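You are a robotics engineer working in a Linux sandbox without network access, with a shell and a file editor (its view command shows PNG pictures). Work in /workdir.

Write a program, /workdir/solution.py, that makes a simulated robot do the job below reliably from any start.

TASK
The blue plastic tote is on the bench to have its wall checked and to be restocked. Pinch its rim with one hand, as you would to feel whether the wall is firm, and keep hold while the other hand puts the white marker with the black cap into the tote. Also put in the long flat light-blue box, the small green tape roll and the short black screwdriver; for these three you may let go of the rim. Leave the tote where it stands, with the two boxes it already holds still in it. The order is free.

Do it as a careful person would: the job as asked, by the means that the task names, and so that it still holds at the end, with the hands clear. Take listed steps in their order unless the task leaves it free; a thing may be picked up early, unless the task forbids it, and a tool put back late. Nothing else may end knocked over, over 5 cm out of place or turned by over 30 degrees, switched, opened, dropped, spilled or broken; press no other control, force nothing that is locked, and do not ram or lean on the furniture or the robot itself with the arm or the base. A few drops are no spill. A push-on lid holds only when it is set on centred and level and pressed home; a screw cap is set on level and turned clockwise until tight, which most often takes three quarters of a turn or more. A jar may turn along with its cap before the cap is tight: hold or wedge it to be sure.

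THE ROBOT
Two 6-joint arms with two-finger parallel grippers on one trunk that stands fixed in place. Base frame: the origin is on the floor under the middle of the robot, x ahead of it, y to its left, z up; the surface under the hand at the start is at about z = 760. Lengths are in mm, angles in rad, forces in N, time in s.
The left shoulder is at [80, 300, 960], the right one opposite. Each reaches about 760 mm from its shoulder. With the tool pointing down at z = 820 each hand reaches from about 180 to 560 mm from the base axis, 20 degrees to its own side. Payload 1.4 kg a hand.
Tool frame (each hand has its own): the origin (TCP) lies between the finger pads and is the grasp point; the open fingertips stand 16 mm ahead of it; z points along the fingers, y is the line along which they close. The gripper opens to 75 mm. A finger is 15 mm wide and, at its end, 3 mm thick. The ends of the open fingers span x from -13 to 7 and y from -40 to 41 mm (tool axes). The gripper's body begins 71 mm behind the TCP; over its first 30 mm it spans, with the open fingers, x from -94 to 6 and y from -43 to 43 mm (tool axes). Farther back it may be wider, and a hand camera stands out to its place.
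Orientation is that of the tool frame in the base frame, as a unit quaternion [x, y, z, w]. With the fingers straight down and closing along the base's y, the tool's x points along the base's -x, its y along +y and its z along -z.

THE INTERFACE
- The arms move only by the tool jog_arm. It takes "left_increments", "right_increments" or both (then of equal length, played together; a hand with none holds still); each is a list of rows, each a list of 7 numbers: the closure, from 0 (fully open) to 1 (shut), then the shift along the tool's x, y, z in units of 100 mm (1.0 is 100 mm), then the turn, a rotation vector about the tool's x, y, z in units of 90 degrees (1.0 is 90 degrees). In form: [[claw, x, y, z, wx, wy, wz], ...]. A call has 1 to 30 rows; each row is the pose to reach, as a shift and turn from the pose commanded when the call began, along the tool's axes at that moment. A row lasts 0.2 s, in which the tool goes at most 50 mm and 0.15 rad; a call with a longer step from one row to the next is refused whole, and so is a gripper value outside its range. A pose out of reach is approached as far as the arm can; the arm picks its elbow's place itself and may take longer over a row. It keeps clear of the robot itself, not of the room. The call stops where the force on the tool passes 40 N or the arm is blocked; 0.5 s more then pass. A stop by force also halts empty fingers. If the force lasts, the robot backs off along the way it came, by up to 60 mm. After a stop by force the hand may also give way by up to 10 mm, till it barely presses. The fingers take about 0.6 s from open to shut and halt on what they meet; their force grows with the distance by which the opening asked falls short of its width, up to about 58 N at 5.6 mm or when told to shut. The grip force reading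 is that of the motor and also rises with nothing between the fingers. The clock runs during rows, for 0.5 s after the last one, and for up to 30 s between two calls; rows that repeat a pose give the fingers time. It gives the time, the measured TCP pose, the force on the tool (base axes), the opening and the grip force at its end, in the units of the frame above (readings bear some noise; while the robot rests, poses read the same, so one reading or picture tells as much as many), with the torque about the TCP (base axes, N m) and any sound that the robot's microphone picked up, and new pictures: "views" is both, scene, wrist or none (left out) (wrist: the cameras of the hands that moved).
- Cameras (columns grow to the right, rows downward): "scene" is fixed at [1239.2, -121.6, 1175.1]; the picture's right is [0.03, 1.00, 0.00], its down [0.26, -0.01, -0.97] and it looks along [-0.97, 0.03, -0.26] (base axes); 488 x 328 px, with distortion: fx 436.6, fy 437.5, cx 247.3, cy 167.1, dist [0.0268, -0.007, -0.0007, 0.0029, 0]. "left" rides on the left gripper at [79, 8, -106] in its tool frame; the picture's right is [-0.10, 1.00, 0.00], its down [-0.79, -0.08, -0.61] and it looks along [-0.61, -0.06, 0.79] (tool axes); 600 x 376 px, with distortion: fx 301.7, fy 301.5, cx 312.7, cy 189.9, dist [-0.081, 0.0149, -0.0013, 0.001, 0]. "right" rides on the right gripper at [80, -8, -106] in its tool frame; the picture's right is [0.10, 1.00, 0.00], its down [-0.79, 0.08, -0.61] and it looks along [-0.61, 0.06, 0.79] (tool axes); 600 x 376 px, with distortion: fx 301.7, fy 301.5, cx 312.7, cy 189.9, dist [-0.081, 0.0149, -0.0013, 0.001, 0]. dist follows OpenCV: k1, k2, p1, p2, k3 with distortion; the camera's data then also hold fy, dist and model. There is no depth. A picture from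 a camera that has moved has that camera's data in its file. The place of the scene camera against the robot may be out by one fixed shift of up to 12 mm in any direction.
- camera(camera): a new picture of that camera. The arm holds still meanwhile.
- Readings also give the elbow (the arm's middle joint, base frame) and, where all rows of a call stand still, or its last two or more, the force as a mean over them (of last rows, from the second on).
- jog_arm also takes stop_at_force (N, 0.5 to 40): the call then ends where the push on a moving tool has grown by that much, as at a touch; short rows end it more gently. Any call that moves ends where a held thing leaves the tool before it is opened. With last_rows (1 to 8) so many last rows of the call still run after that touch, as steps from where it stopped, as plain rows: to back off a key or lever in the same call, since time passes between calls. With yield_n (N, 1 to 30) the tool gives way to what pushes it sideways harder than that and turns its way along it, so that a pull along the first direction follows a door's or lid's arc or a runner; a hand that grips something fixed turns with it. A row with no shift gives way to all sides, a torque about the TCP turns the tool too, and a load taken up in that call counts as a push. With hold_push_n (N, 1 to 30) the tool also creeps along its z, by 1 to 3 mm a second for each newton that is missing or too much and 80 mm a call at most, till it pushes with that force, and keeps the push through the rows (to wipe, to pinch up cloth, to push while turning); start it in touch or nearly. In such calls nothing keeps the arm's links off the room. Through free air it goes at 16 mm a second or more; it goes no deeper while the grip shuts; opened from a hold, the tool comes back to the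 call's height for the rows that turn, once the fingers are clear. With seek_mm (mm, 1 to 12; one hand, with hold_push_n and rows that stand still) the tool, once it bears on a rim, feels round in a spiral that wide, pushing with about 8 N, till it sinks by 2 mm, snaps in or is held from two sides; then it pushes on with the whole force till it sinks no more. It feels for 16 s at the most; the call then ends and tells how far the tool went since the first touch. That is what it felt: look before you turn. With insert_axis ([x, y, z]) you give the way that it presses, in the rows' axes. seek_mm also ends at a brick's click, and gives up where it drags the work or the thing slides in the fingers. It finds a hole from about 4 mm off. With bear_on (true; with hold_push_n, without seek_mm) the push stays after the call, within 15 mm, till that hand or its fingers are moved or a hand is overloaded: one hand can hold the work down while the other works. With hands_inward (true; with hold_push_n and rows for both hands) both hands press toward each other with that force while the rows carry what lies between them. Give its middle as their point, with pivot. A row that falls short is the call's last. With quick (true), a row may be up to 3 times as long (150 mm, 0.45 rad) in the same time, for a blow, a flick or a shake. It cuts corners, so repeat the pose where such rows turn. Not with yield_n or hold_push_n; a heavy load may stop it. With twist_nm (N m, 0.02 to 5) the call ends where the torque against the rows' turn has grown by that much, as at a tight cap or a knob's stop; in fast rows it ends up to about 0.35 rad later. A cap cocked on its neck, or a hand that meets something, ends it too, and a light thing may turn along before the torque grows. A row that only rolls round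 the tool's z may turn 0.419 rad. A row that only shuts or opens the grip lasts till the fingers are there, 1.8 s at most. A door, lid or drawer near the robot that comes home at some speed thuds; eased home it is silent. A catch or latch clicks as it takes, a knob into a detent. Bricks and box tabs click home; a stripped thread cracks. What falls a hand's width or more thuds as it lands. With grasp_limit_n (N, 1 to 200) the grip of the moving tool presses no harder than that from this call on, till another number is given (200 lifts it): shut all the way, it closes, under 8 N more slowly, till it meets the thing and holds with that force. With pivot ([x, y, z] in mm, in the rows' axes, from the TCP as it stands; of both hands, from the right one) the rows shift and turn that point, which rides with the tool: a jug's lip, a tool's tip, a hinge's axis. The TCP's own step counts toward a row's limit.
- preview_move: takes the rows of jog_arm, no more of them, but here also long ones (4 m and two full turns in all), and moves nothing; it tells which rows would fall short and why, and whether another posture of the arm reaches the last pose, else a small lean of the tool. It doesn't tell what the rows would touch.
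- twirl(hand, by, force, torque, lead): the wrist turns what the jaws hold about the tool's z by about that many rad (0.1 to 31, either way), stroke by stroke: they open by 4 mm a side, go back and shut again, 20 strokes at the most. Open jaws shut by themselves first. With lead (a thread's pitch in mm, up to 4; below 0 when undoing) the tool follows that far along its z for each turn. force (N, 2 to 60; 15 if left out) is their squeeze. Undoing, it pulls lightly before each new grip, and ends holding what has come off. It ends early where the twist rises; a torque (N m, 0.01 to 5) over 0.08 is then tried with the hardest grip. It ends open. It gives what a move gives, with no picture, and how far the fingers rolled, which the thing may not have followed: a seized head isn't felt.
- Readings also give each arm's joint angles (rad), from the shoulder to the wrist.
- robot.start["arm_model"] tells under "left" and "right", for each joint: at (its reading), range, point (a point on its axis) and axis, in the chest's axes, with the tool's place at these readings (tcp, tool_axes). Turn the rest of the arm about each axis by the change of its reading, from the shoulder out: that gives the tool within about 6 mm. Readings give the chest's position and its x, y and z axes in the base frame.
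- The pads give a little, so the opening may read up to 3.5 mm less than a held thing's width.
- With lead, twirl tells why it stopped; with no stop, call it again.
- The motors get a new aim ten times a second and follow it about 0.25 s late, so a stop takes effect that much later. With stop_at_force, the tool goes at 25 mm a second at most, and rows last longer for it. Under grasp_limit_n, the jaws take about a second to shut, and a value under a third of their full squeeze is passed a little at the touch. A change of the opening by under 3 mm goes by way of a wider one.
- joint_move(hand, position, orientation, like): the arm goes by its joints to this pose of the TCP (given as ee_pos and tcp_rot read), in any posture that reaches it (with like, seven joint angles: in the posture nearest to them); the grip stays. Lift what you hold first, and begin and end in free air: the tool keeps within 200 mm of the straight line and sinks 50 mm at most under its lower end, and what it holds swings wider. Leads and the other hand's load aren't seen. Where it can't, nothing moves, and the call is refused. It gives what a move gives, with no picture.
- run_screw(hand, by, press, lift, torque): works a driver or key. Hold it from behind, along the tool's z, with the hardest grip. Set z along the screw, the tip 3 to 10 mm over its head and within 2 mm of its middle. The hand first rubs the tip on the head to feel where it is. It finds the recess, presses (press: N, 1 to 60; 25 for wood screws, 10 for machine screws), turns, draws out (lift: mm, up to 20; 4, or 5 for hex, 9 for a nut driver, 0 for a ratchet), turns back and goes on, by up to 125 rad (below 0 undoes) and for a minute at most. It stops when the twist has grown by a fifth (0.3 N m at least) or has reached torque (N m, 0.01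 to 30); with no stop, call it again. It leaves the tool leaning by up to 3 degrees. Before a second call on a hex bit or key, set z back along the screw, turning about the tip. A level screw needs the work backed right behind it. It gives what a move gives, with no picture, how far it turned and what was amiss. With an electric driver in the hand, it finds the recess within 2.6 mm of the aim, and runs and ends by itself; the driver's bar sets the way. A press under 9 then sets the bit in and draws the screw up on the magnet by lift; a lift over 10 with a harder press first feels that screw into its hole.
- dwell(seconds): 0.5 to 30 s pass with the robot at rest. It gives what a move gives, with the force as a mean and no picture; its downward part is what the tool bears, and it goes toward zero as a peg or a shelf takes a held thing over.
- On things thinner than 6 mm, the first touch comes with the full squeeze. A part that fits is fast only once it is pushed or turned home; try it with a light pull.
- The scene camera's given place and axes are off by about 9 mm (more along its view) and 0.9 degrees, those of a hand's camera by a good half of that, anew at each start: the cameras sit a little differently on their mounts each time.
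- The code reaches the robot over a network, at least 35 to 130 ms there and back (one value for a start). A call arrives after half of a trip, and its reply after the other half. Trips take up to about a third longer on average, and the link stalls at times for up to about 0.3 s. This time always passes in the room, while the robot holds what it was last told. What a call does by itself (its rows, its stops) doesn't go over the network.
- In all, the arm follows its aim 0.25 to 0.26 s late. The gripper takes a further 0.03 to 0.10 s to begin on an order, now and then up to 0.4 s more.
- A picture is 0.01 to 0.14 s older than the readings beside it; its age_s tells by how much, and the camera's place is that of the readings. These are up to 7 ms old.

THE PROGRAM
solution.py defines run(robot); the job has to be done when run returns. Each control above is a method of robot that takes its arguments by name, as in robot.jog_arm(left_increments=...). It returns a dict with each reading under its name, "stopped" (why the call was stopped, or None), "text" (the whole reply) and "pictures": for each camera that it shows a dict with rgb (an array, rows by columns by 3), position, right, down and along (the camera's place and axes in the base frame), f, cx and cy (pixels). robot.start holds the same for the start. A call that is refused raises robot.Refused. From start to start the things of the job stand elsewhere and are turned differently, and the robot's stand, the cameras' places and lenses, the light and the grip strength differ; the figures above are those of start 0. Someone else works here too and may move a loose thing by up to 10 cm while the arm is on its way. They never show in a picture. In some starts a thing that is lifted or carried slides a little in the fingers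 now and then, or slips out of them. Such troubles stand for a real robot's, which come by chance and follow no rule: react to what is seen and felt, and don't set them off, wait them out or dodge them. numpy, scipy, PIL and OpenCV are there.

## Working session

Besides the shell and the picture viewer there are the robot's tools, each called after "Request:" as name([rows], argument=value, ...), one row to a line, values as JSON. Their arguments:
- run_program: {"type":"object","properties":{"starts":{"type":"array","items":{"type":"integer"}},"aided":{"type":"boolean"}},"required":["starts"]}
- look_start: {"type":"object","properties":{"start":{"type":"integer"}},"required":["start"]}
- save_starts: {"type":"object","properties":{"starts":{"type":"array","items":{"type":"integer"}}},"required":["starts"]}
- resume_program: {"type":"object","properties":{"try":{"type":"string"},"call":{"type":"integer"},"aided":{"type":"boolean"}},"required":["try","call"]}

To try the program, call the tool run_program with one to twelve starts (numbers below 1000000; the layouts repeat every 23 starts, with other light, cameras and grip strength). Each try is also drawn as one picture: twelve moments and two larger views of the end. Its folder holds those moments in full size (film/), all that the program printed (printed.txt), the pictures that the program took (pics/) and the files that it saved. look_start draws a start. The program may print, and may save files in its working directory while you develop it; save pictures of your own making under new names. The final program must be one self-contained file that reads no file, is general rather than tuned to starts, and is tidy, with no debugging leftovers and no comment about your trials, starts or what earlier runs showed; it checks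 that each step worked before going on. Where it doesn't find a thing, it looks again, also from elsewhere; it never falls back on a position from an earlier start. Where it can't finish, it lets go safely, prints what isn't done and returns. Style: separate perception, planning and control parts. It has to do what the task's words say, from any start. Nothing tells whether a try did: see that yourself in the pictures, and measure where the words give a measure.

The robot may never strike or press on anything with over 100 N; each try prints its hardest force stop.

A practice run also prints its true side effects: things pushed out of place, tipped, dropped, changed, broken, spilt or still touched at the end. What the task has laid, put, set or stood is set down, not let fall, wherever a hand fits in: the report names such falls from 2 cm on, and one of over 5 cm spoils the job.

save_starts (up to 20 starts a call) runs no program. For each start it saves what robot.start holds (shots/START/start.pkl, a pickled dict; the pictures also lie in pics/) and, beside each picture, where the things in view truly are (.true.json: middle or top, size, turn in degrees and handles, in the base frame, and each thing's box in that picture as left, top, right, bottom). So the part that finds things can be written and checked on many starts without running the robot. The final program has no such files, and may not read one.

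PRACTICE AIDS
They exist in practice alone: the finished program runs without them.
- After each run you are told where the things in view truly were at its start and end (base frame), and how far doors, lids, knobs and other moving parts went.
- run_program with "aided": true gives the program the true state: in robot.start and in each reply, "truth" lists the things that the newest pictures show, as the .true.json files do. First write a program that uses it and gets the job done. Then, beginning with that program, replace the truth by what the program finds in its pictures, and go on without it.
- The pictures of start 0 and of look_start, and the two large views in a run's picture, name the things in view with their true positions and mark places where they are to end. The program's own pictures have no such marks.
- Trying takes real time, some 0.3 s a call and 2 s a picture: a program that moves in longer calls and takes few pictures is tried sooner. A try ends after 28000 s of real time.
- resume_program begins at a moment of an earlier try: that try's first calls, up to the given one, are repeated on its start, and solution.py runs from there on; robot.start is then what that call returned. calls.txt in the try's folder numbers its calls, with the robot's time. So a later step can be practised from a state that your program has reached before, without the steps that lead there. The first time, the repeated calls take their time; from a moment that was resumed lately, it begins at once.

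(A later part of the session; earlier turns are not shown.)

```bash
cd /workdir && sed -n 961,1380p solution.py
```

```text
# ======================================================================================

BLOCKED = 100.0             # the cost of what can't be done
AWKWARD = 12.0              # the cost from which a grip is a last resort
TIP_CLEARANCE = 2.0         # between the fingertips and the surface under a thing
RELEASE_WIDENING = 12.0
PINCH_OPENING = 38.0
NUDGE_OPENING, NUDGE_STROKE = 0.0, 60.0
RIM_CLEARANCE = 23.0        # under a load
CARRY_Z = TABLE_Z + RIM_HEIGHT + 40     # of the TCP, with a load
TRAVEL_Z = TABLE_Z + RIM_HEIGHT + 70    # of the TCP, empty


def upright(position, heading, lean):
    """A tool pose with the camera behind it, leaning so that the fingers point ahead."""
    return shift(position) @ turn(Z, heading) @ turn(Y, -lean) @ DOWN


def backed_off(tool, z, least=0):
    """The tool's pose, drawn back along its fingers to this height."""
    return tool @ shift(min((z - tool[2, 3]) / tool[2, 2], -least) * Z)


def viewpoint(grip):
    """A pose from which the hand's camera has the place of a grip well in view."""
    return backed_off(grip, TRAVEL_Z + 15, 90) @ shift(15 * X)


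def overlook(side, tote):
    """A pose from which the hand's camera sees into the tote."""
    way = (place_of(tote) - [60, 300 * SIDES[side], 0]) * [1, 1, 0]
    return upright(place_of(tote) - 75 * unit(way) + 230 * Z, 0.7 * np.arctan2(way[1], way[0]), 13 * DEG)


def route(side, start, goal, step):
    """Poses within reach that lead from start to goal, as straight as may be."""
    sweep = Posture(side, goal).heading - Posture(side, start).heading
    rest = untwist(turn(Z, -sweep) @ goal @ inverse(start))[3:]
    way = place_of(goal) - place_of(start)
    count = int(max(norm(way), 260 * (abs(sweep) + norm(rest))) / step) + 1
    share = np.arange(1, count + 1) / count
    poses = (shift(place_of(start) + np.outer(share, way)) @ turn(Z, share * sweep)
             @ spin(np.outer(share, rest)) @ shift(-place_of(start)) @ start)
    return within_reach(side, poses)


def in_short_steps(poses):
    """The same way, with no step longer than a row may be."""
    way = []
    for start, end in zip(poses, poses[1:]):
        step = untwist(inverse(start) @ end)
        count = int(max(norm(step[:3]) / 45, norm(step[3:]) / 0.13)) + 1
        way.extend(start @ twist(np.outer(np.arange(count) / count, step)))
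    return np.array(way + [poses[-1]])


def within_reach(side, poses):
    """The poses, each shifted toward or away from the shoulder as little as brings it in reach."""
    amounts = sorted(np.arange(-160, 82, 2.0), key=abs)
    choices = shift(np.multiply.outer(amounts, Posture(side, poses).outward)) @ poses
    first = np.argmax(Posture(side, choices).reach_slack > 3, 0)
    return choices[first, np.arange(len(poses))]


def clear_of_walls(tote, spheres):
    """The least distance of each set of spheres from the tote's walls."""
    local = apply(inverse(tote), spheres[..., :3])
    flat = np.abs(local[..., :2])
    outside = np.concatenate([flat - RIM_OUTER, local[..., 2:] - RIM_HEIGHT], -1)
    outer = norm(np.maximum(outside, 0)) + np.minimum(outside.max(-1), 0)
    inner = (RIM_INNER - flat).min(-1)
    distance = np.where(inner > 0, np.hypot(inner, np.maximum(outside[..., 2], 0)), outer)
    return (distance - spheres[..., 3]).min(-1)


def clear_of(obstacle, spheres):
    """The least distance of each set of spheres from the obstacle's spheres."""
    flat, least = spheres.reshape(-1, 4), np.inf
    for sphere in obstacle:
        least = np.minimum(least, cdist(flat[:, :3], sphere[None, :3])[:, 0] - sphere[3])
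    return (least - flat[:, 3]).reshape(spheres.shape[:-1]).min(-1)


def squeeze_cost(room, ample, tight):
    """Nothing with ample room; a little less room than tight is a last resort."""
    least = tight - 4
    cost = 3 * ramp(room, ample, tight) ** 2 + 12 * ramp(room, tight, least)
    return np.where(room < least, BLOCKED, cost)


def rolled(thing, angle):
    """A turn about the line along which a thing is gripped."""
    return shift(thing.grip_height * Z) @ turn(X, angle) @ shift(-thing.grip_height * Z)


def tips_height(tool, gap):
    return apply(tool, fingertips(gap))[..., 2].min(-1)


class Transfer(NamedTuple):
    thing: Thing
    side: str
    grip: np.ndarray        # the tool's pose in the thing's frame, as it lies
    in_hand: np.ndarray     # the thing's pose in the tool's frame, once it is held
    spot: np.ndarray        # the thing's pose in the tote's frame, as it is let go
    cost: float


class Nudge(NamedTuple):
    thing: Thing
    side: str
    start: np.ndarray       # the tool's poses in the thing's frame, as it lies
    end: np.ndarray
    drags: bool


@dataclass
class Load:
    """A thing in the hand."""
    transfer: Transfer
    origin: np.ndarray      # its pose, and the surface's height, where it was taken up
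    level: float
    in_hand: np.ndarray     # its pose in the tool's frame, as last seen

    def lowest(self, tool):
        thing = self.transfer.thing
        return min(apply(tool @ self.in_hand, thing.points)[:, 2].min(),
                   tips_height(tool, thing.width + RELEASE_WIDENING) - 1)

    def carried(self, tool):
        """The tool's pose, at the height at which the load clears the rim."""
        return raised(tool, TABLE_Z + RIM_HEIGHT + RIM_CLEARANCE - self.lowest(tool))

    def drawn_out(self, tool, tote):
        """The tool's pose with the load out from under the rim; None if it can go straight up."""
        tools = shift(np.vstack([np.zeros(3), circle(25, [25], 12)])) @ tool
        room = clear_of_walls(tote, moved(tools @ self.in_hand, self.transfer.thing.spheres))
        return tools[room.argmax()] if self.level == TABLE_Z and room[0] < 16 else None

    def laid(self, pose, level):
        """The tool's pose that has the thing, as it sits in the hand, just over this place."""
        tool = pose @ inverse(self.transfer.in_hand)
        tool = shift(place_of(pose) - place_of(tool @ self.in_hand)) @ tool
        return raised(tool, level + 1.5 - self.lowest(tool))


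class Planner:
    """Chooses grips, spots in the tote and the place of the pinch, by what they cost."""

    def __init__(self, world):
        self.world = world
        self.snags = np.zeros((0, 4))       # spheres where the fingers have failed to get

    def avoid(self, tool, gap):
        self.snags = np.vstack([self.snags, moved(tool, finger_spheres(gap)[:4])])

    def sides_for(self, thing):
        """Both sides, the nearer to the thing first."""
        leftward = self.world.pose(thing)[1, 3] - self.world.pose(TOTE)[1, 3]
        return sorted(SIDES, key=lambda side: -SIDES[side] * leftward)

    def transfers(self, things, side, other_arm):
        """The best transfer of the first thing that leaves room for the rest; None if there is none.

        Room is also kept for those of the rest that can't be taken up as yet.
        """
        first = self._options(things[0], side, other_arm, things)
        if not len(first.cost):
            return None
        rest = [self._options(thing, self.sides_for(thing)[0], None, things, worst_grip=BLOCKED / 2)
                for thing in things[1:]]
        options = [first] + [option for option in rest if len(option.cost)]
        axes = np.ix_(*[np.arange(len(option.cost)) for option in options])
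        total = sum(option.cost.astype(np.float32)[axis] for option, axis in zip(options, axes))
        for later in range(len(options)):
            for earlier in range(later):
                crowding = self._crowding(options[earlier], options[later])
                total += crowding[axes[earlier], axes[later]]
        best = np.unravel_index(total.argmin(), total.shape)[0]
        return Transfer(first.thing, side, *(column[best] for column in first[2:]))

    def pinch(self, side, thing):
        """The tool's pose, in the tote's frame, for a pinch that lets the other hand bring the thing."""
        across, along = (RIM_OUTER + RIM_INNER) / 2
        places = [(sign * across, y, 90 * DEG) for sign in (-1, 1) for y in range(-90, 91, 30)]
        places += [(x, sign * along, 0) for sign in (-1, 1) for x in range(-50, 51, 25)]
        places = np.array(places)
        flip, pitch, roll = grid([0, 180], range(-20, 31, 10), [-6, 0, 6]).T * DEG
        grips = (lying(places[:, :1], places[:, 1:2], RIM_HEIGHT - 2, places[:, 2:] + flip)
                 @ turn(X, roll) @ turn(Y, -pitch) @ DOWN @ shift([3, 0, -4]))
        tools = self.world.pose(TOTE) @ grips
        spheres = Posture(side, tools).spheres(PINCH_OPENING)
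        own_side = ((spheres[..., 1] * SIDES[side]) - spheres[..., 3]).min(-1)
        cost = (self._reach_cost(side, raised(tools, 35)) + (pitch / (30 * DEG)) ** 2
                + (roll / (6 * DEG)) ** 2 + self._snag_cost(spheres)
                + squeeze_cost(clear_of_walls(self.world.pose(TOTE), spheres), 7, 4))
        order = cost - own_side / 40
        best, least = None, BLOCKED
        for i in np.argsort(order.min(1))[:6]:
            k = order[i].argmin()
            transfer = self._options(thing, OTHER[side], spheres[i, k], [thing])
            total = cost[i, k] + transfer.cost.min(initial=BLOCKED)
            if total < least:
                best, least = grips[i, k], total
        return best

    def transfer_cost(self, thing):
        """What the best transfer of a thing would cost if both hands were free."""
        costs = (self._options(thing, side, None, [thing]).cost for side in self.sides_for(thing))
        return next((cost.min() for cost in costs if len(cost)), BLOCKED)

    def nudge(self, thing, side, other_arm, home):
        """The best stroke of the shut fingertips that brings a thing into the open, or tips it over.

        Where they can't get behind it, they press on its top and drag it.
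        """
        pose = self.world.pose(thing)
        rows = [(*sphere, heading, gap, drag) for sphere in thing.spheres for heading in thing.push_ways
                for gap, drag in ((7, 0), (12, 0), (18, 0), (7, 1))]
        *centre, radius, heading, gap, drag = np.transpose(rows)
        way = turn(Z, heading)[:, :3, 0]
        toward = np.where(drag[:, None], -Z, way)
        tips = np.transpose(centre) - toward * (radius + gap)[:, None]
        # The farther from its middle it is pushed, the more it turns and the less it shifts.
        lever = np.abs(np.cross(tips, way)[:, 2]) / (thing.length / 2)
        pushed = pose @ shift(way * NUDGE_STROKE / (1 + lever[:, None]))
        gain = self._confinement(thing, pose, home) - self._confinement(thing, pushed, home)
        useful = gain > 1
        if thing in UPENDED.values():       # a level stroke would only slide it along
            useful, way, tips[:, 2] = (lever < 0.1) & (drag == 0), way + 0.7 * Z, 20
        keep = np.flatnonzero(useful & (clear_of(thing.spheres, tagged(tips, 0)[:, None]) > 0.7 * gap))
        if not len(keep):
            return None
        k, yaw, roll, pitch = grid(keep, [90, 180, 270], range(-30, 31, 10), [-15, 0, 15, 30]).T
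        k = k.astype(int)
        starts = (lying(*tips[k].T, heading[k] + yaw * DEG) @ turn(X, roll * DEG)
                  @ turn(Y, -pitch * DEG) @ DOWN @ shift(-fingertips(0).mean(0)))
        ends = shift(toward[k] * gap[k, None] + way[k] * NUDGE_STROKE) @ starts
        cost = (roll / 25) ** 2 + (pitch / 30) ** 2 + 10 * drag[k] - gain[k]
        for tools, ignored in ((pose @ starts, []), (pose @ ends, [thing])):
            spheres = Posture(side, tools).spheres(NUDGE_OPENING)
            cost += self._reach_cost(side, raised(tools, 25))
            cost += self._obstacle_cost(spheres, ignored, other_arm)
        best = cost.argmin()
        nudge = Nudge(thing, side, starts[best], ends[best], bool(drag[k[best]]))
        return nudge if cost[best] < 40 else None

    def _confinement(self, thing, poses, home):
        """How hemmed in a thing would lie, and how far from the strip of bench known to be free."""
        middle = moved(poses, np.array([[0, 0, 10, thing.width / 2]]))
        strip = np.mean([place[0] for place in self.world.first_places.values()])
        astray = norm(place_of(poses)[..., :2] - [(strip + home[0]) / 2, home[1]])
        return 12 * ramp(self._room(middle, [thing]), 80, 0) + astray / 20

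    def _reach_cost(self, side, tools):
        posture = Posture(side, self.world.read_tool(side, tools))
        return squeeze_cost(posture.slack, 28, 5) + 0.3 * (posture.swivel / (90 * DEG)) ** 2

    def _snag_cost(self, spheres):
        return 5 * ramp(clear_of(self.snags, spheres), 14, 0) if len(self.snags) else 0

    def _room(self, spheres, ignored):
        room = clear_of_walls(self.world.pose(TOTE), spheres)
        for thing in self.world.others(*ignored):
            room = np.minimum(room, clear_of(moved(self.world.pose(thing), thing.spheres), spheres))
        return room

    def _obstacle_cost(self, spheres, ignored, other_arm):
        cost = squeeze_cost(self._room(spheres, ignored), 16, 3) + self._snag_cost(spheres)
        return cost if other_arm is None else cost + squeeze_cost(clear_of(other_arm, spheres), 55, 15)

    def _grips(self, thing, side, other_arm):
        """For each way of holding a thing, the best way to take it up: grip, in-hand pose, cost."""
        flips, spins = ([0], np.arange(0, 360, 15)) if thing.round else ([0, 180], [0])
        along, flip, pitch = grid(thing.grip_places, flips, range(-15, 41, 5)).T[..., None]
        spin_angle, roll = grid(spins, [0] if thing.round else [0, -4, 4, -8, 8, -12, 12]).T
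        hold = (lying(along, 0, thing.grip_height, flip * DEG) @ turn(Y, -pitch * DEG) @ DOWN
                @ shift(3 * X))
        attitude = turn(Z, spin_angle * DEG) @ rolled(thing, roll * DEG)
        grip = attitude @ hold
        depth = (TIP_CLEARANCE - tips_height(grip, thing.opening)) / grip[..., 2, 2]
        hold = hold @ shift(depth[..., None] * Z)
        grip = attitude @ hold
        tools = self.world.pose(thing) @ grip
        spheres = Posture(side, tools).spheres(thing.opening)
        beyond = np.where(spheres[..., 2] - spheres[..., 3] < TABLE_Z + 110,
                          spheres[..., 0] + spheres[..., 3], 0).max(-1) - tools[..., 0, 3]
        cost = (self._reach_cost(side, raised(tools, thing.height + 5))
                + 2 * ramp(Posture(side, at_height(tools, CARRY_Z)).reach_slack, 5, -40)
                + self._obstacle_cost(spheres, [thing], other_arm) + 0.5 * ramp(beyond, 70, 120)
                + (pitch / 30) ** 2 + (roll / 7) ** 2 + np.abs(along - thing.grip_places[0]) / 25)
        rows, best = np.arange(len(cost)), cost.argmin(1)
        return grip[rows, best], inverse(hold[rows, best]), cost[rows, best]

    @staticmethod
    def _spots(thing):
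        """Poses in the tote's frame in which a thing rests wholly on the two boxes."""
        x, y, yaw = grid([*range(-60, 61, 12), -52, 52], range(-66, 67, 22), thing.spot_yaws).T
        spots = lying(x, y, STOCK_HEIGHT, yaw)
        borne = (np.abs(moved(spots, thing.spheres)[..., :2]) <= [72, 93]).all((1, 2))
        may_roll_off = (thing is MARKER) & (x != 0)
        return spots[borne], 2.0 * may_roll_off[borne]

    def _options(self, thing, side, other_arm, to_be_moved, worst_grip=BLOCKED):
        """The possible transfers of a thing, as a Transfer of arrays: the best for each spot."""
        grips, in_hands, grip_costs = self._grips(thing, side, other_arm)
        grip_costs = np.minimum(grip_costs, worst_grip)
        spots, spot_costs = self._spots(thing)
        tote = self.world.pose(TOTE)
        spot_costs += self._obstacle_cost(moved(tote @ spots, thing.spheres), to_be_moved, None)
        rolls = np.arange(-thing.max_roll, thing.max_roll + DEG, 8 * DEG)
        s, g, r = grid(np.flatnonzero(spot_costs < BLOCKED), np.flatnonzero(grip_costs < BLOCKED),
                       range(len(rolls))).reshape(-1, 3).T.astype(int)
        poses = spots[s] @ rolled(thing, rolls)[r]
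        tools = tote @ poses @ inverse(in_hands)[g]
        cost = spot_costs[s] + grip_costs[g] + 1.5 * (rolls[r] / thing.max_roll) ** 2
        keep = np.flatnonzero(Posture(side, tools).slack > -10)
        if len(keep):
            cost[keep] += self._reach_cost(side, at_height(tools[keep], CARRY_Z))
            keep = keep[_best_of_each(s[keep], cost[keep], 12 if other_arm is None else 60)]
        if len(keep):
            gap = thing.width + RELEASE_WIDENING
            above = at_height(tools[keep], CARRY_Z + 20)
            spheres = Posture(side, tools[keep]).spheres(gap)
            spheres = np.concatenate([spheres, Posture(side, above).spheres(gap)], 1)
            cost[keep] += self._obstacle_cost(spheres, to_be_moved, other_arm)
            keep = keep[_best_of_each(s[keep], cost[keep], 1)]
            keep = keep[_best_of_each(dot(place_of(spots[s[keep]]), [1, 1000, 0]), cost[keep],
                                      len(thing.spot_yaws) // 2)]
        return Transfer(thing, side, grips[g[keep]], in_hands[g[keep]], poses[keep], cost[keep])

    @staticmethod
    def _crowding(earlier, later):
        """The cost of each later option beside each earlier one: the thing and its fingers need room."""
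        fingers = finger_spheres(later.thing.width + RELEASE_WIDENING)[:24]
        spheres = np.concatenate([moved(later.spot, later.thing.spheres),
                                  moved(later.spot @ inverse(later.in_hand), fingers)], 1)
        room = [clear_of(moved(spot, earlier.thing.spheres), spheres) for spot in earlier.spot]
        return squeeze_cost(np.array(room), 16, 4).astype(np.float32)


def _best_of_each(groups, cost, count):
    """Indices of the cheapest possible entries, at most `count` of each group."""
    order = np.lexsort((cost, groups))
    rank = np.arange(len(order)) - np.searchsorted(groups[order], groups[order])
    return order[(rank < count) & (cost[order] < BLOCKED)]


# ======================================================================================
# Control
# ======================================================================================


class Setback(Exception):
    """A step didn't work out; it can be tried again."""
    weight = 1      # the attempts that it uses up


class Impasse(Setback):
    """There is no plan for a step, and only a fresh look might give one."""
    weight = 3


class Hands:
    """Moves the arms. The poses that go in and out are true ones, as far as the world knows."""

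    STEP = 30.0         # mm a row
    ROWS = 20           # in a call
    TOUCH_FORCE = 18
    FRICTION = 6        # the upward force that the joints' friction may show
    BEARING = 10        # the upward force from which the tool surely stands on something

    def __init__(self, robot, world):
        self.robot, self.world = robot, world
        self.readings = dict(robot.start)
        self.closure = {side: 0.0 for side in SIDES}

    def read(self, side):
        rotvec = Rotation.from_quat(self.readings[f"{side}_tcp_rot"]).as_rotvec()
        return shift(self.readings[f"{side}_ee_pos"]) @ spin(rotvec)

    def tool(self, side):
        return self.world.true_tool(side, self.read(side))

    def gap(self, side):
        return self.readings[f"{side}_finger_gap"]

    def upward_force(self, side):
        return self.readings[f"{side}_contact_force"][2]

    def grips(self, side, width):
        """Whether the fingers press on something of about this width."""
        return width - 8 < self.gap(side) < width + 5 and self.readings[f"{side}_finger_force"] > 5

    def spheres(self, side):
        return Posture(side, self.tool(side)).spheres(self.gap(side))

    def miss(self, side, goal):
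        """From the goal to the tool, in the base frame."""
        return place_of(self.tool(side)) - place_of(goal)

    def move(self, side, *goals, gap=None, step=STEP, **options):
        """Go through the poses in turn; tells whether the tool got to the last."""
        if gap is not None:
            self.closure[side] = 1 - gap / FULL_GAP
        poses = [self.read(side)]
        for goal in within_reach(side, self.world.read_tool(side, np.array(goals))):
            poses.extend(route(side, poses[-1], goal, step))
        poses = in_short_steps(poses)
        for first in range(0, len(poses) - 1, self.ROWS):
            rows = untwist(inverse(poses[first]) @ poses[first + 1:first + 1 + self.ROWS])
            if self._jog(side, rows, **options)["stopped"]:
                return False
        return apart(self.read(side), poses[-1])[0] < 35

    def rise(self, side, height):
        """Go straight up until the tool is truly this high."""
        for _ in range(3):
            if self.tool(side)[2, 3] < height - 7:
                self.move(side, at_height(self.tool(side), height + 7))
```

```bash
cd /workdir && sed -n 1381,1803p solution.py
```

```text
    def descend(self, side, goal, heights):
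        """Come down to these heights over the goal.

        The soft joints trail by some mm. Each stage makes up for the lag of the one before,
        and as the tool never turns back, the lag stays much the same.
        """
        for height in heights:
            if self.upward_force(side) > self.BEARING:
                break
            stage = raised(goal, np.clip(self.miss(side, goal)[2], 0, height))
            self.move(side, stage, **({"stop_at_force": self.TOUCH_FORCE} if height < 10 else {}))

    def land(self, side, goal, heights):
        """Descend, and push on while the joints merely stick; tells whether nothing was in the way."""
        self.descend(side, goal, heights)
        for _ in range(3):
            height = self.miss(side, goal)[2]
            if height < heights[-1] + 3 or self.upward_force(side) > self.FRICTION:
                break
            self.move(side, raised(goal, max(height - 8, heights[-1])), stop_at_force=self.TOUCH_FORCE)
        return self.miss(side, goal)[2] < heights[-1] + 7

    def settle(self, side, goal):
        """Close the last few mm to the goal, for as long as that gets the tool nearer."""
        before = np.inf
        while 1.5 < norm(self.miss(side, goal)) < before - 1:
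            before = norm(self.miss(side, goal))
            self.land(side, goal, [0])

    def press(self, side):
        """Bear lightly on what is just under the tool; the push lasts through the next move."""
        self.move(side, raised(self.tool(side), -27), step=10, stop_at_force=self.TOUCH_FORCE)

    def sweep(self, side, goal):
        """Go sideways to the goal, after coming down; tells whether nothing was in the way.

        As the joints turn back they let the tool sink, most of all when it is drawn inward.
        """
        start = self.tool(side)
        way = unit(place_of(goal) - place_of(start))
        sag = 3 + 5 * max(0, -dot(way, Posture(side, start).outward))
        return self.move(side, raised(shift(10 * way) @ start, sag), raised(goal, sag), step=10,
                         stop_at_force=self.TOUCH_FORCE)

    def open_to(self, side, gap):
        self.closure[side] = 1 - min(gap, FULL_GAP) / FULL_GAP
        self._jog(side, np.zeros((2, 6)))

    def close(self, side, force):
        self.closure[side] = 1.0
        self._jog(side, np.zeros((4, 6)), grasp_limit_n=force)

    def shot(self, side):
        picture = self._jog(side, np.zeros((1, 6)), views="wrist")["pictures"][side]
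        return Shot(side, picture, self.read(side), self.gap(side), self.spheres(OTHER[side]))

    def _jog(self, side, twists, views="none", **options):
        rows = np.c_[np.full(len(twists), self.closure[side]), twists / np.repeat([100, 90 * DEG], 3)]
        reply = self.robot.jog_arm(**{f"{side}_increments": rows.tolist()}, views=views, **options)
        self.readings.update(reply)
        self.world.follow(side, self.read(side))
        return reply


class Job:
    ATTEMPTS = 8
    GRIP_FORCE = 25
    PINCH_FORCE = 15
    SURE, PLAUSIBLE = 0.5, 0.3      # qualities of a guess
    # Places to look from: x, y (toward the hand's own side), z, heading (likewise), lean.
    SURVEY = [(360, 380, 1000, 0, 30), (240, 400, 1010, 18, 16), (280, 200, 1020, -35, 22),
              (240, 290, 1000, 0, 15)]
    SWEEP = [(260, 400, 980, 15, 5), (430, 440, 970, 10, 25), (440, 240, 970, -10, 25),
             (260, 180, 980, -20, 5)]
    REST = (280, 340, 1000, 0, 12)

    def __init__(self, robot):
        self.world = World()
        self.eyes = Eyes(self.world)
        self.planner = Planner(self.world)
        self.hands = Hands(robot, self.world)
        self.last_side = None       # the side that last reached for something
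        self.pinching = None        # the side that holds the rim
        self.load = None
        self.lifted = set()         # so it may have dropped onto its edge
        self.carried = set()        # so it may have dropped into the tote
        self.stowed = set()         # set down in the tote, and not taken up since
        self.unseen = set()         # set down in the tote, but not made out there

    # ---- the whole job

    def do(self):
        self.survey()
        for thing in 2 * GOODS:     # what the first round leaves may be free to take in the second
            self.persist(thing)
            self.let_go_of_rim()

    def persist(self, thing):
        attempts = self.ATTEMPTS
        while self.find(TOTE) and (found := self.find(thing)) and not self.done(thing) and attempts > 0:
            try:
                self.make_room(thing, found)
                self.stow(thing)
                attempts -= 1
            except Setback as setback:
                print(f"{thing.name}: {setback}")
                attempts -= setback.weight
                self.put_back()

    def done(self, thing):
        return thing in self.stowed and self.world.in_tote(thing)

    def stow(self, thing):
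        if thing is MARKER and not self.pinching:
            self.pinch_rim()
        transfer = self.plan(thing)
        self.pick_up(transfer)
        self.set_down(transfer)

    def plan(self, thing):
        rest = [other for other in GOODS if other is not thing and not self.world.in_tote(other)]
        for side in self.free_sides(thing):
            transfer = self.planner.transfers([thing] + rest, side, self.hands.spheres(OTHER[side]))
            if transfer:
                return transfer
        raise self.impasse(thing, "there is no way to take it up and bring it into the tote")

    def free_sides(self, thing):
        """The hands that could reach for a thing, the nearer first; the other is moved aside."""
        for side in self.planner.sides_for(thing):
            if side != self.pinching:
                self.rest(OTHER[side])
                yield side

    def impasse(self, thing, why):
        """With no plan for a thing, both hands are freed and it is looked for anew."""
        self.let_go_of_rim()
        self.eyes.note_miss(thing)
        return Impasse(why)

    def withdraw(self):
        """Leave both hands empty and clear."""
        self.put_back()
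        self.let_go_of_rim()
        for side in SIDES:
            self.rest(side)

    def report(self):
        for thing in GOODS:
            if not self.done(thing):
                seems = "seems to have fallen into" if self.world.in_tote(thing) else "wasn't put into"
                print(f"Not done: the {thing.name} {seems} the tote.")
            elif thing in self.unseen:
                print(f"The {thing.name} was set down in the tote, but can't be made out there.")
            else:
                print(f"The {thing.name} is in the tote.")

    # ---- looking

    def station(self, side, x, y, z, heading, lean):
        return upright([x, y * SIDES[side], z], heading * SIDES[side] * DEG, lean * DEG)

    def travel(self, side, goal):
        """Take the empty hand there, above all that is on the bench; tells whether it arrived."""
        self.hands.rise(side, TRAVEL_Z)
        return self.hands.move(side, goal, gap=FULL_GAP)

    def rest(self, side):
        goal = self.station(side, *self.REST)
        if side != self.pinching and norm(self.hands.miss(side, goal)) > 40:
            self.travel(side, goal)

    def look_round(self, side, stations, into_tote=False):
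        poses = [self.station(side, *station) for station in stations]
        if into_tote:
            poses.append(overlook(side, self.world.pose(TOTE)))
        shots = []
        for pose in poses:
            self.travel(side, pose)
            shots.append(self.hands.shot(side))
        self.rest(side)
        return shots

    def survey(self):
        shots = []
        for side in SIDES:
            own = self.look_round(side, self.SURVEY)
            self.eyes.calibrate(own)
            shots += reversed(own)
        for thing in (TOTE, TAPE, BOX, MARKER, SCREWDRIVER):
            if guess := self.eyes.choose(self.eyes.guesses(shots, thing, TABLE_Z), self.SURE):
                self.eyes.adopt(guess, shots)

    def find(self, thing):
        """Look round until the thing's place is known; gives the model of how it lies, or None."""
        if not (self.world.knows(thing) or self.world.knows(UPENDED.get(thing))):
            self.look_for(thing)
        return next(filter(self.world.knows, [thing, UPENDED.get(thing)]), None)

    def look_for(self, thing):
        cases = [(thing, TABLE_Z)]
        if thing in self.lifted and thing in UPENDED:
            cases.append((UPENDED[thing], TABLE_Z))
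        if thing in self.carried:
            cases.append((thing, STOCK_Z))
        sides = sorted(SIDES, key=lambda side: (side == self.pinching, side != self.last_side))
        guesses, shots = [], []
        for side, stations in product(sides, (self.SURVEY, self.SWEEP)):
            if side == self.pinching:
                self.let_go_of_rim()
            self.rest(OTHER[side])
            new = self.look_round(side, stations, into_tote=thing in self.carried)
            shots += new
            for model, level in cases:
                guesses += self.eyes.guesses(new, model, level)
            if self.eyes.choose(guesses, self.SURE):
                break
        if guess := self.eyes.choose(guesses, self.PLAUSIBLE):
            self.eyes.adopt(guess, shots)

    def confirm(self, side, thing, expected):
        """Look again; unless it is hidden, the thing must show about where the plan took it to be.

        If it was missed at this place before and then found here after all, a poorer sight will do.
        """
        shot = self.hands.shot(side)
        bar = Eyes.LENIENT if self.eyes.missed(thing, expected) else Eyes.FAIR
        if not (self.eyes.track(shot, thing, bar) or self.eyes.hidden(shot, thing)):
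            self.eyes.note_miss(thing)
            raise Setback(f"the {thing.name} isn't seen where it was")
        distance, angle = apart(expected, self.world.pose(thing))
        if distance > 20 or (angle > 10 * DEG and not thing.round):
            raise Setback(f"the {thing.name} lies {distance:.0f} mm and {angle / DEG:.0f} degrees "
                          "from where it was thought to be")

    # ---- reaching

    def reach_for(self, side, thing, grip, width, opening, depth):
        """Bring the open fingers down round a thing, or its rim, looking at it on the way."""
        hands, expected, self.last_side = self.hands, self.world.pose(thing), side

        def aim():
            self.confirm(side, thing, expected)
            return self.world.pose(thing) @ grip

        def require(success, what):
            if not success:
                self.planner.avoid(goal, opening)
                raise Setback(f"the fingers didn't get {what} the {thing.name}")

        goal = expected @ grip
        require(self.travel(side, viewpoint(goal)), "near")
        over = raised(aim(), depth + 25)
        hands.open_to(side, opening)
        require(hands.move(side, backed_off(over, CARRY_Z + 10), over), "over")
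        goal = aim()
        hands.descend(side, goal, [depth + 12, depth + 3])
        for _ in range(2):
            if norm(hands.miss(side, goal)[:2]) > 2:
                hands.descend(side, goal, [depth + 1])
        hands.land(side, goal, [5])
        goal = aim()
        hands.settle(side, goal)
        if 5 < hands.miss(side, goal)[2] < depth - 4 and opening > width + 15:
            # A finger may stand on something beside the thing; nearer to it, there may be room.
            hands.open_to(side, width + 5)
            hands.settle(side, goal)
        require(norm(hands.miss(side, goal)) < 7, "down round")

    # ---- the rim

    def pinch_rim(self):
        for side in reversed(self.planner.sides_for(MARKER)):
            grip = self.planner.pinch(side, MARKER)
            if grip is not None:
                break
        else:
            raise self.impasse(MARKER, "no place on the rim leaves room for the other hand")
        self.rest(OTHER[side])
        self.reach_for(side, TOTE, grip, RIM_WIDTH, PINCH_OPENING, 18)
        self.hands.close(side, self.PINCH_FORCE)
        self.pinching = side
        self.check_pinch()

    def check_pinch(self):
        if self.pinching and not self.hands.grips(self.pinching, RIM_WIDTH):
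            self.put_back()
            self.planner.avoid(self.hands.tool(self.pinching), PINCH_OPENING)
            self.let_go_of_rim()
            raise Setback("the rim isn't between the fingers")

    def let_go_of_rim(self):
        side, self.pinching = self.pinching, None
        if side:
            self.hands.open_to(side, PINCH_OPENING)
            self.rest(side)

    # ---- the things

    def make_room(self, thing, found):
        """Where a thing is hard to grip as it lies, or stands on its edge, push it with shut fingers."""
        upended = found is not thing
        if not upended and (self.world.in_tote(thing) or self.planner.transfer_cost(thing) < AWKWARD):
            return
        for side in self.free_sides(found):
            nudge = self.planner.nudge(found, side, self.hands.spheres(OTHER[side]),
                                       self.world.first_places[thing])
            if nudge:
                self.push(nudge)
                raise Setback("it had to be tipped over" if upended else "it had to be pushed clear")
        if upended:
            raise self.impasse(found, "there is no way to tip it over")

    def push(self, nudge):
        self.reach_for(nudge.side, nudge.thing, nudge.start, 0, NUDGE_OPENING, 18)
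        end = self.world.pose(nudge.thing) @ nudge.end
        self.eyes.note_miss(nudge.thing)
        if nudge.drags:
            self.hands.press(nudge.side)
        if not self.hands.sweep(nudge.side, end):
            self.planner.avoid(self.hands.tool(nudge.side), NUDGE_OPENING)

    def pick_up(self, transfer):
        hands, thing, side = self.hands, transfer.thing, transfer.side
        self.reach_for(side, thing, transfer.grip, thing.width, thing.opening, thing.height)
        hands.close(side, self.GRIP_FORCE)
        level = self.world.levels[thing]
        self.world.forget(thing)
        if not hands.grips(side, thing.width):
            hands.open_to(side, thing.opening)
            self.planner.avoid(hands.tool(side), thing.opening)
            raise Setback("the fingers didn't close on it")
        self.load = Load(transfer, hands.tool(side) @ transfer.in_hand, level, transfer.in_hand)
        self.lifted.add(thing)
        self.stowed.discard(thing)
        if (clear := self.load.drawn_out(hands.tool(side), self.world.pose(TOTE))) is not None:
            hands.move(side, clear, step=12)
        self.lift()
        self.look_at_load()
        self.lift()

    def lift(self):
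        """Raise the load clear of the rim, and by as much more as the arm yields when it goes up."""
        side = self.load.transfer.side
        self.hands.rise(side, self.load.carried(self.hands.tool(side))[2, 3] + 10)

    def check_load(self):
        transfer = self.load.transfer
        if not self.hands.grips(transfer.side, transfer.thing.width):
            self.load = None
            self.hands.open_to(transfer.side, transfer.thing.width + RELEASE_WIDENING)
            raise Setback("it has slipped out of the fingers")

    def look_at_load(self):
        """See how the load sits in the hand, as it may slide; gives the picture."""
        load = self.load
        shot = self.hands.shot(load.transfer.side)
        self.check_load()
        load.in_hand = self.eyes.in_hand(shot, load.transfer.thing, load.in_hand)
        return shot

    def set_down(self, transfer):
        hands, load, thing, side = self.hands, self.load, transfer.thing, transfer.side

        def goal():
            return load.laid(self.world.pose(TOTE) @ transfer.spot, STOCK_Z)

        def require(success, what):
            self.check_load()
            self.check_pinch()
            if not success:
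                self.planner.avoid(goal(), thing.width)
                raise Setback(what)

        self.carried.add(thing)
        require(hands.move(side, load.carried(goal())), "the hand didn't get over the tote")
        shot = self.look_at_load()
        require(self.eyes.track(shot, TOTE, load=load), "the tote isn't seen under it")
        hands.descend(side, goal(), [34, 26])
        self.check_load()
        if not hands.land(side, goal(), [8, 0]):
            self.look_at_load()
        require(hands.miss(side, goal())[2] < 7, "something is in the way in the tote")
        laid, view = hands.tool(side) @ load.in_hand, viewpoint(goal())
        self.release()
        self.stowed.add(thing)
        self.check_stowed(side, thing, laid, view)

    def check_stowed(self, side, thing, laid, view):
        """The thing must show in the tote, or at least nowhere else."""
        self.world.put(thing, laid, STOCK_Z)
        self.travel(side, view)
        if not self.eyes.track(self.hands.shot(side), thing):
            self.world.forget(thing)
            if not self.find(thing):
                self.world.put(thing, laid, STOCK_Z)
                self.unseen.add(thing)

    def put_back(self):
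        """Set what a hand still holds down where it was taken up."""
        if self.load:
            load, side = self.load, self.load.transfer.side
            goal = load.laid(load.origin, load.level)
            self.lift()
            self.hands.move(side, load.carried(goal))
            self.hands.land(side, goal, [26, 8, 0])
            self.release()

    def release(self):
        transfer, self.load = self.load.transfer, None
        self.hands.open_to(transfer.side, transfer.thing.width + RELEASE_WIDENING)
        self.hands.move(transfer.side, raised(self.hands.tool(transfer.side), 35), step=12)


def run(robot):
    job = Job(robot)
    try:
        job.do()
    except Exception as error:      # such as a refused move; the hands must still let go safely
        print(f"Stopped early: {error!r}")
    job.withdraw()
    job.report()
```

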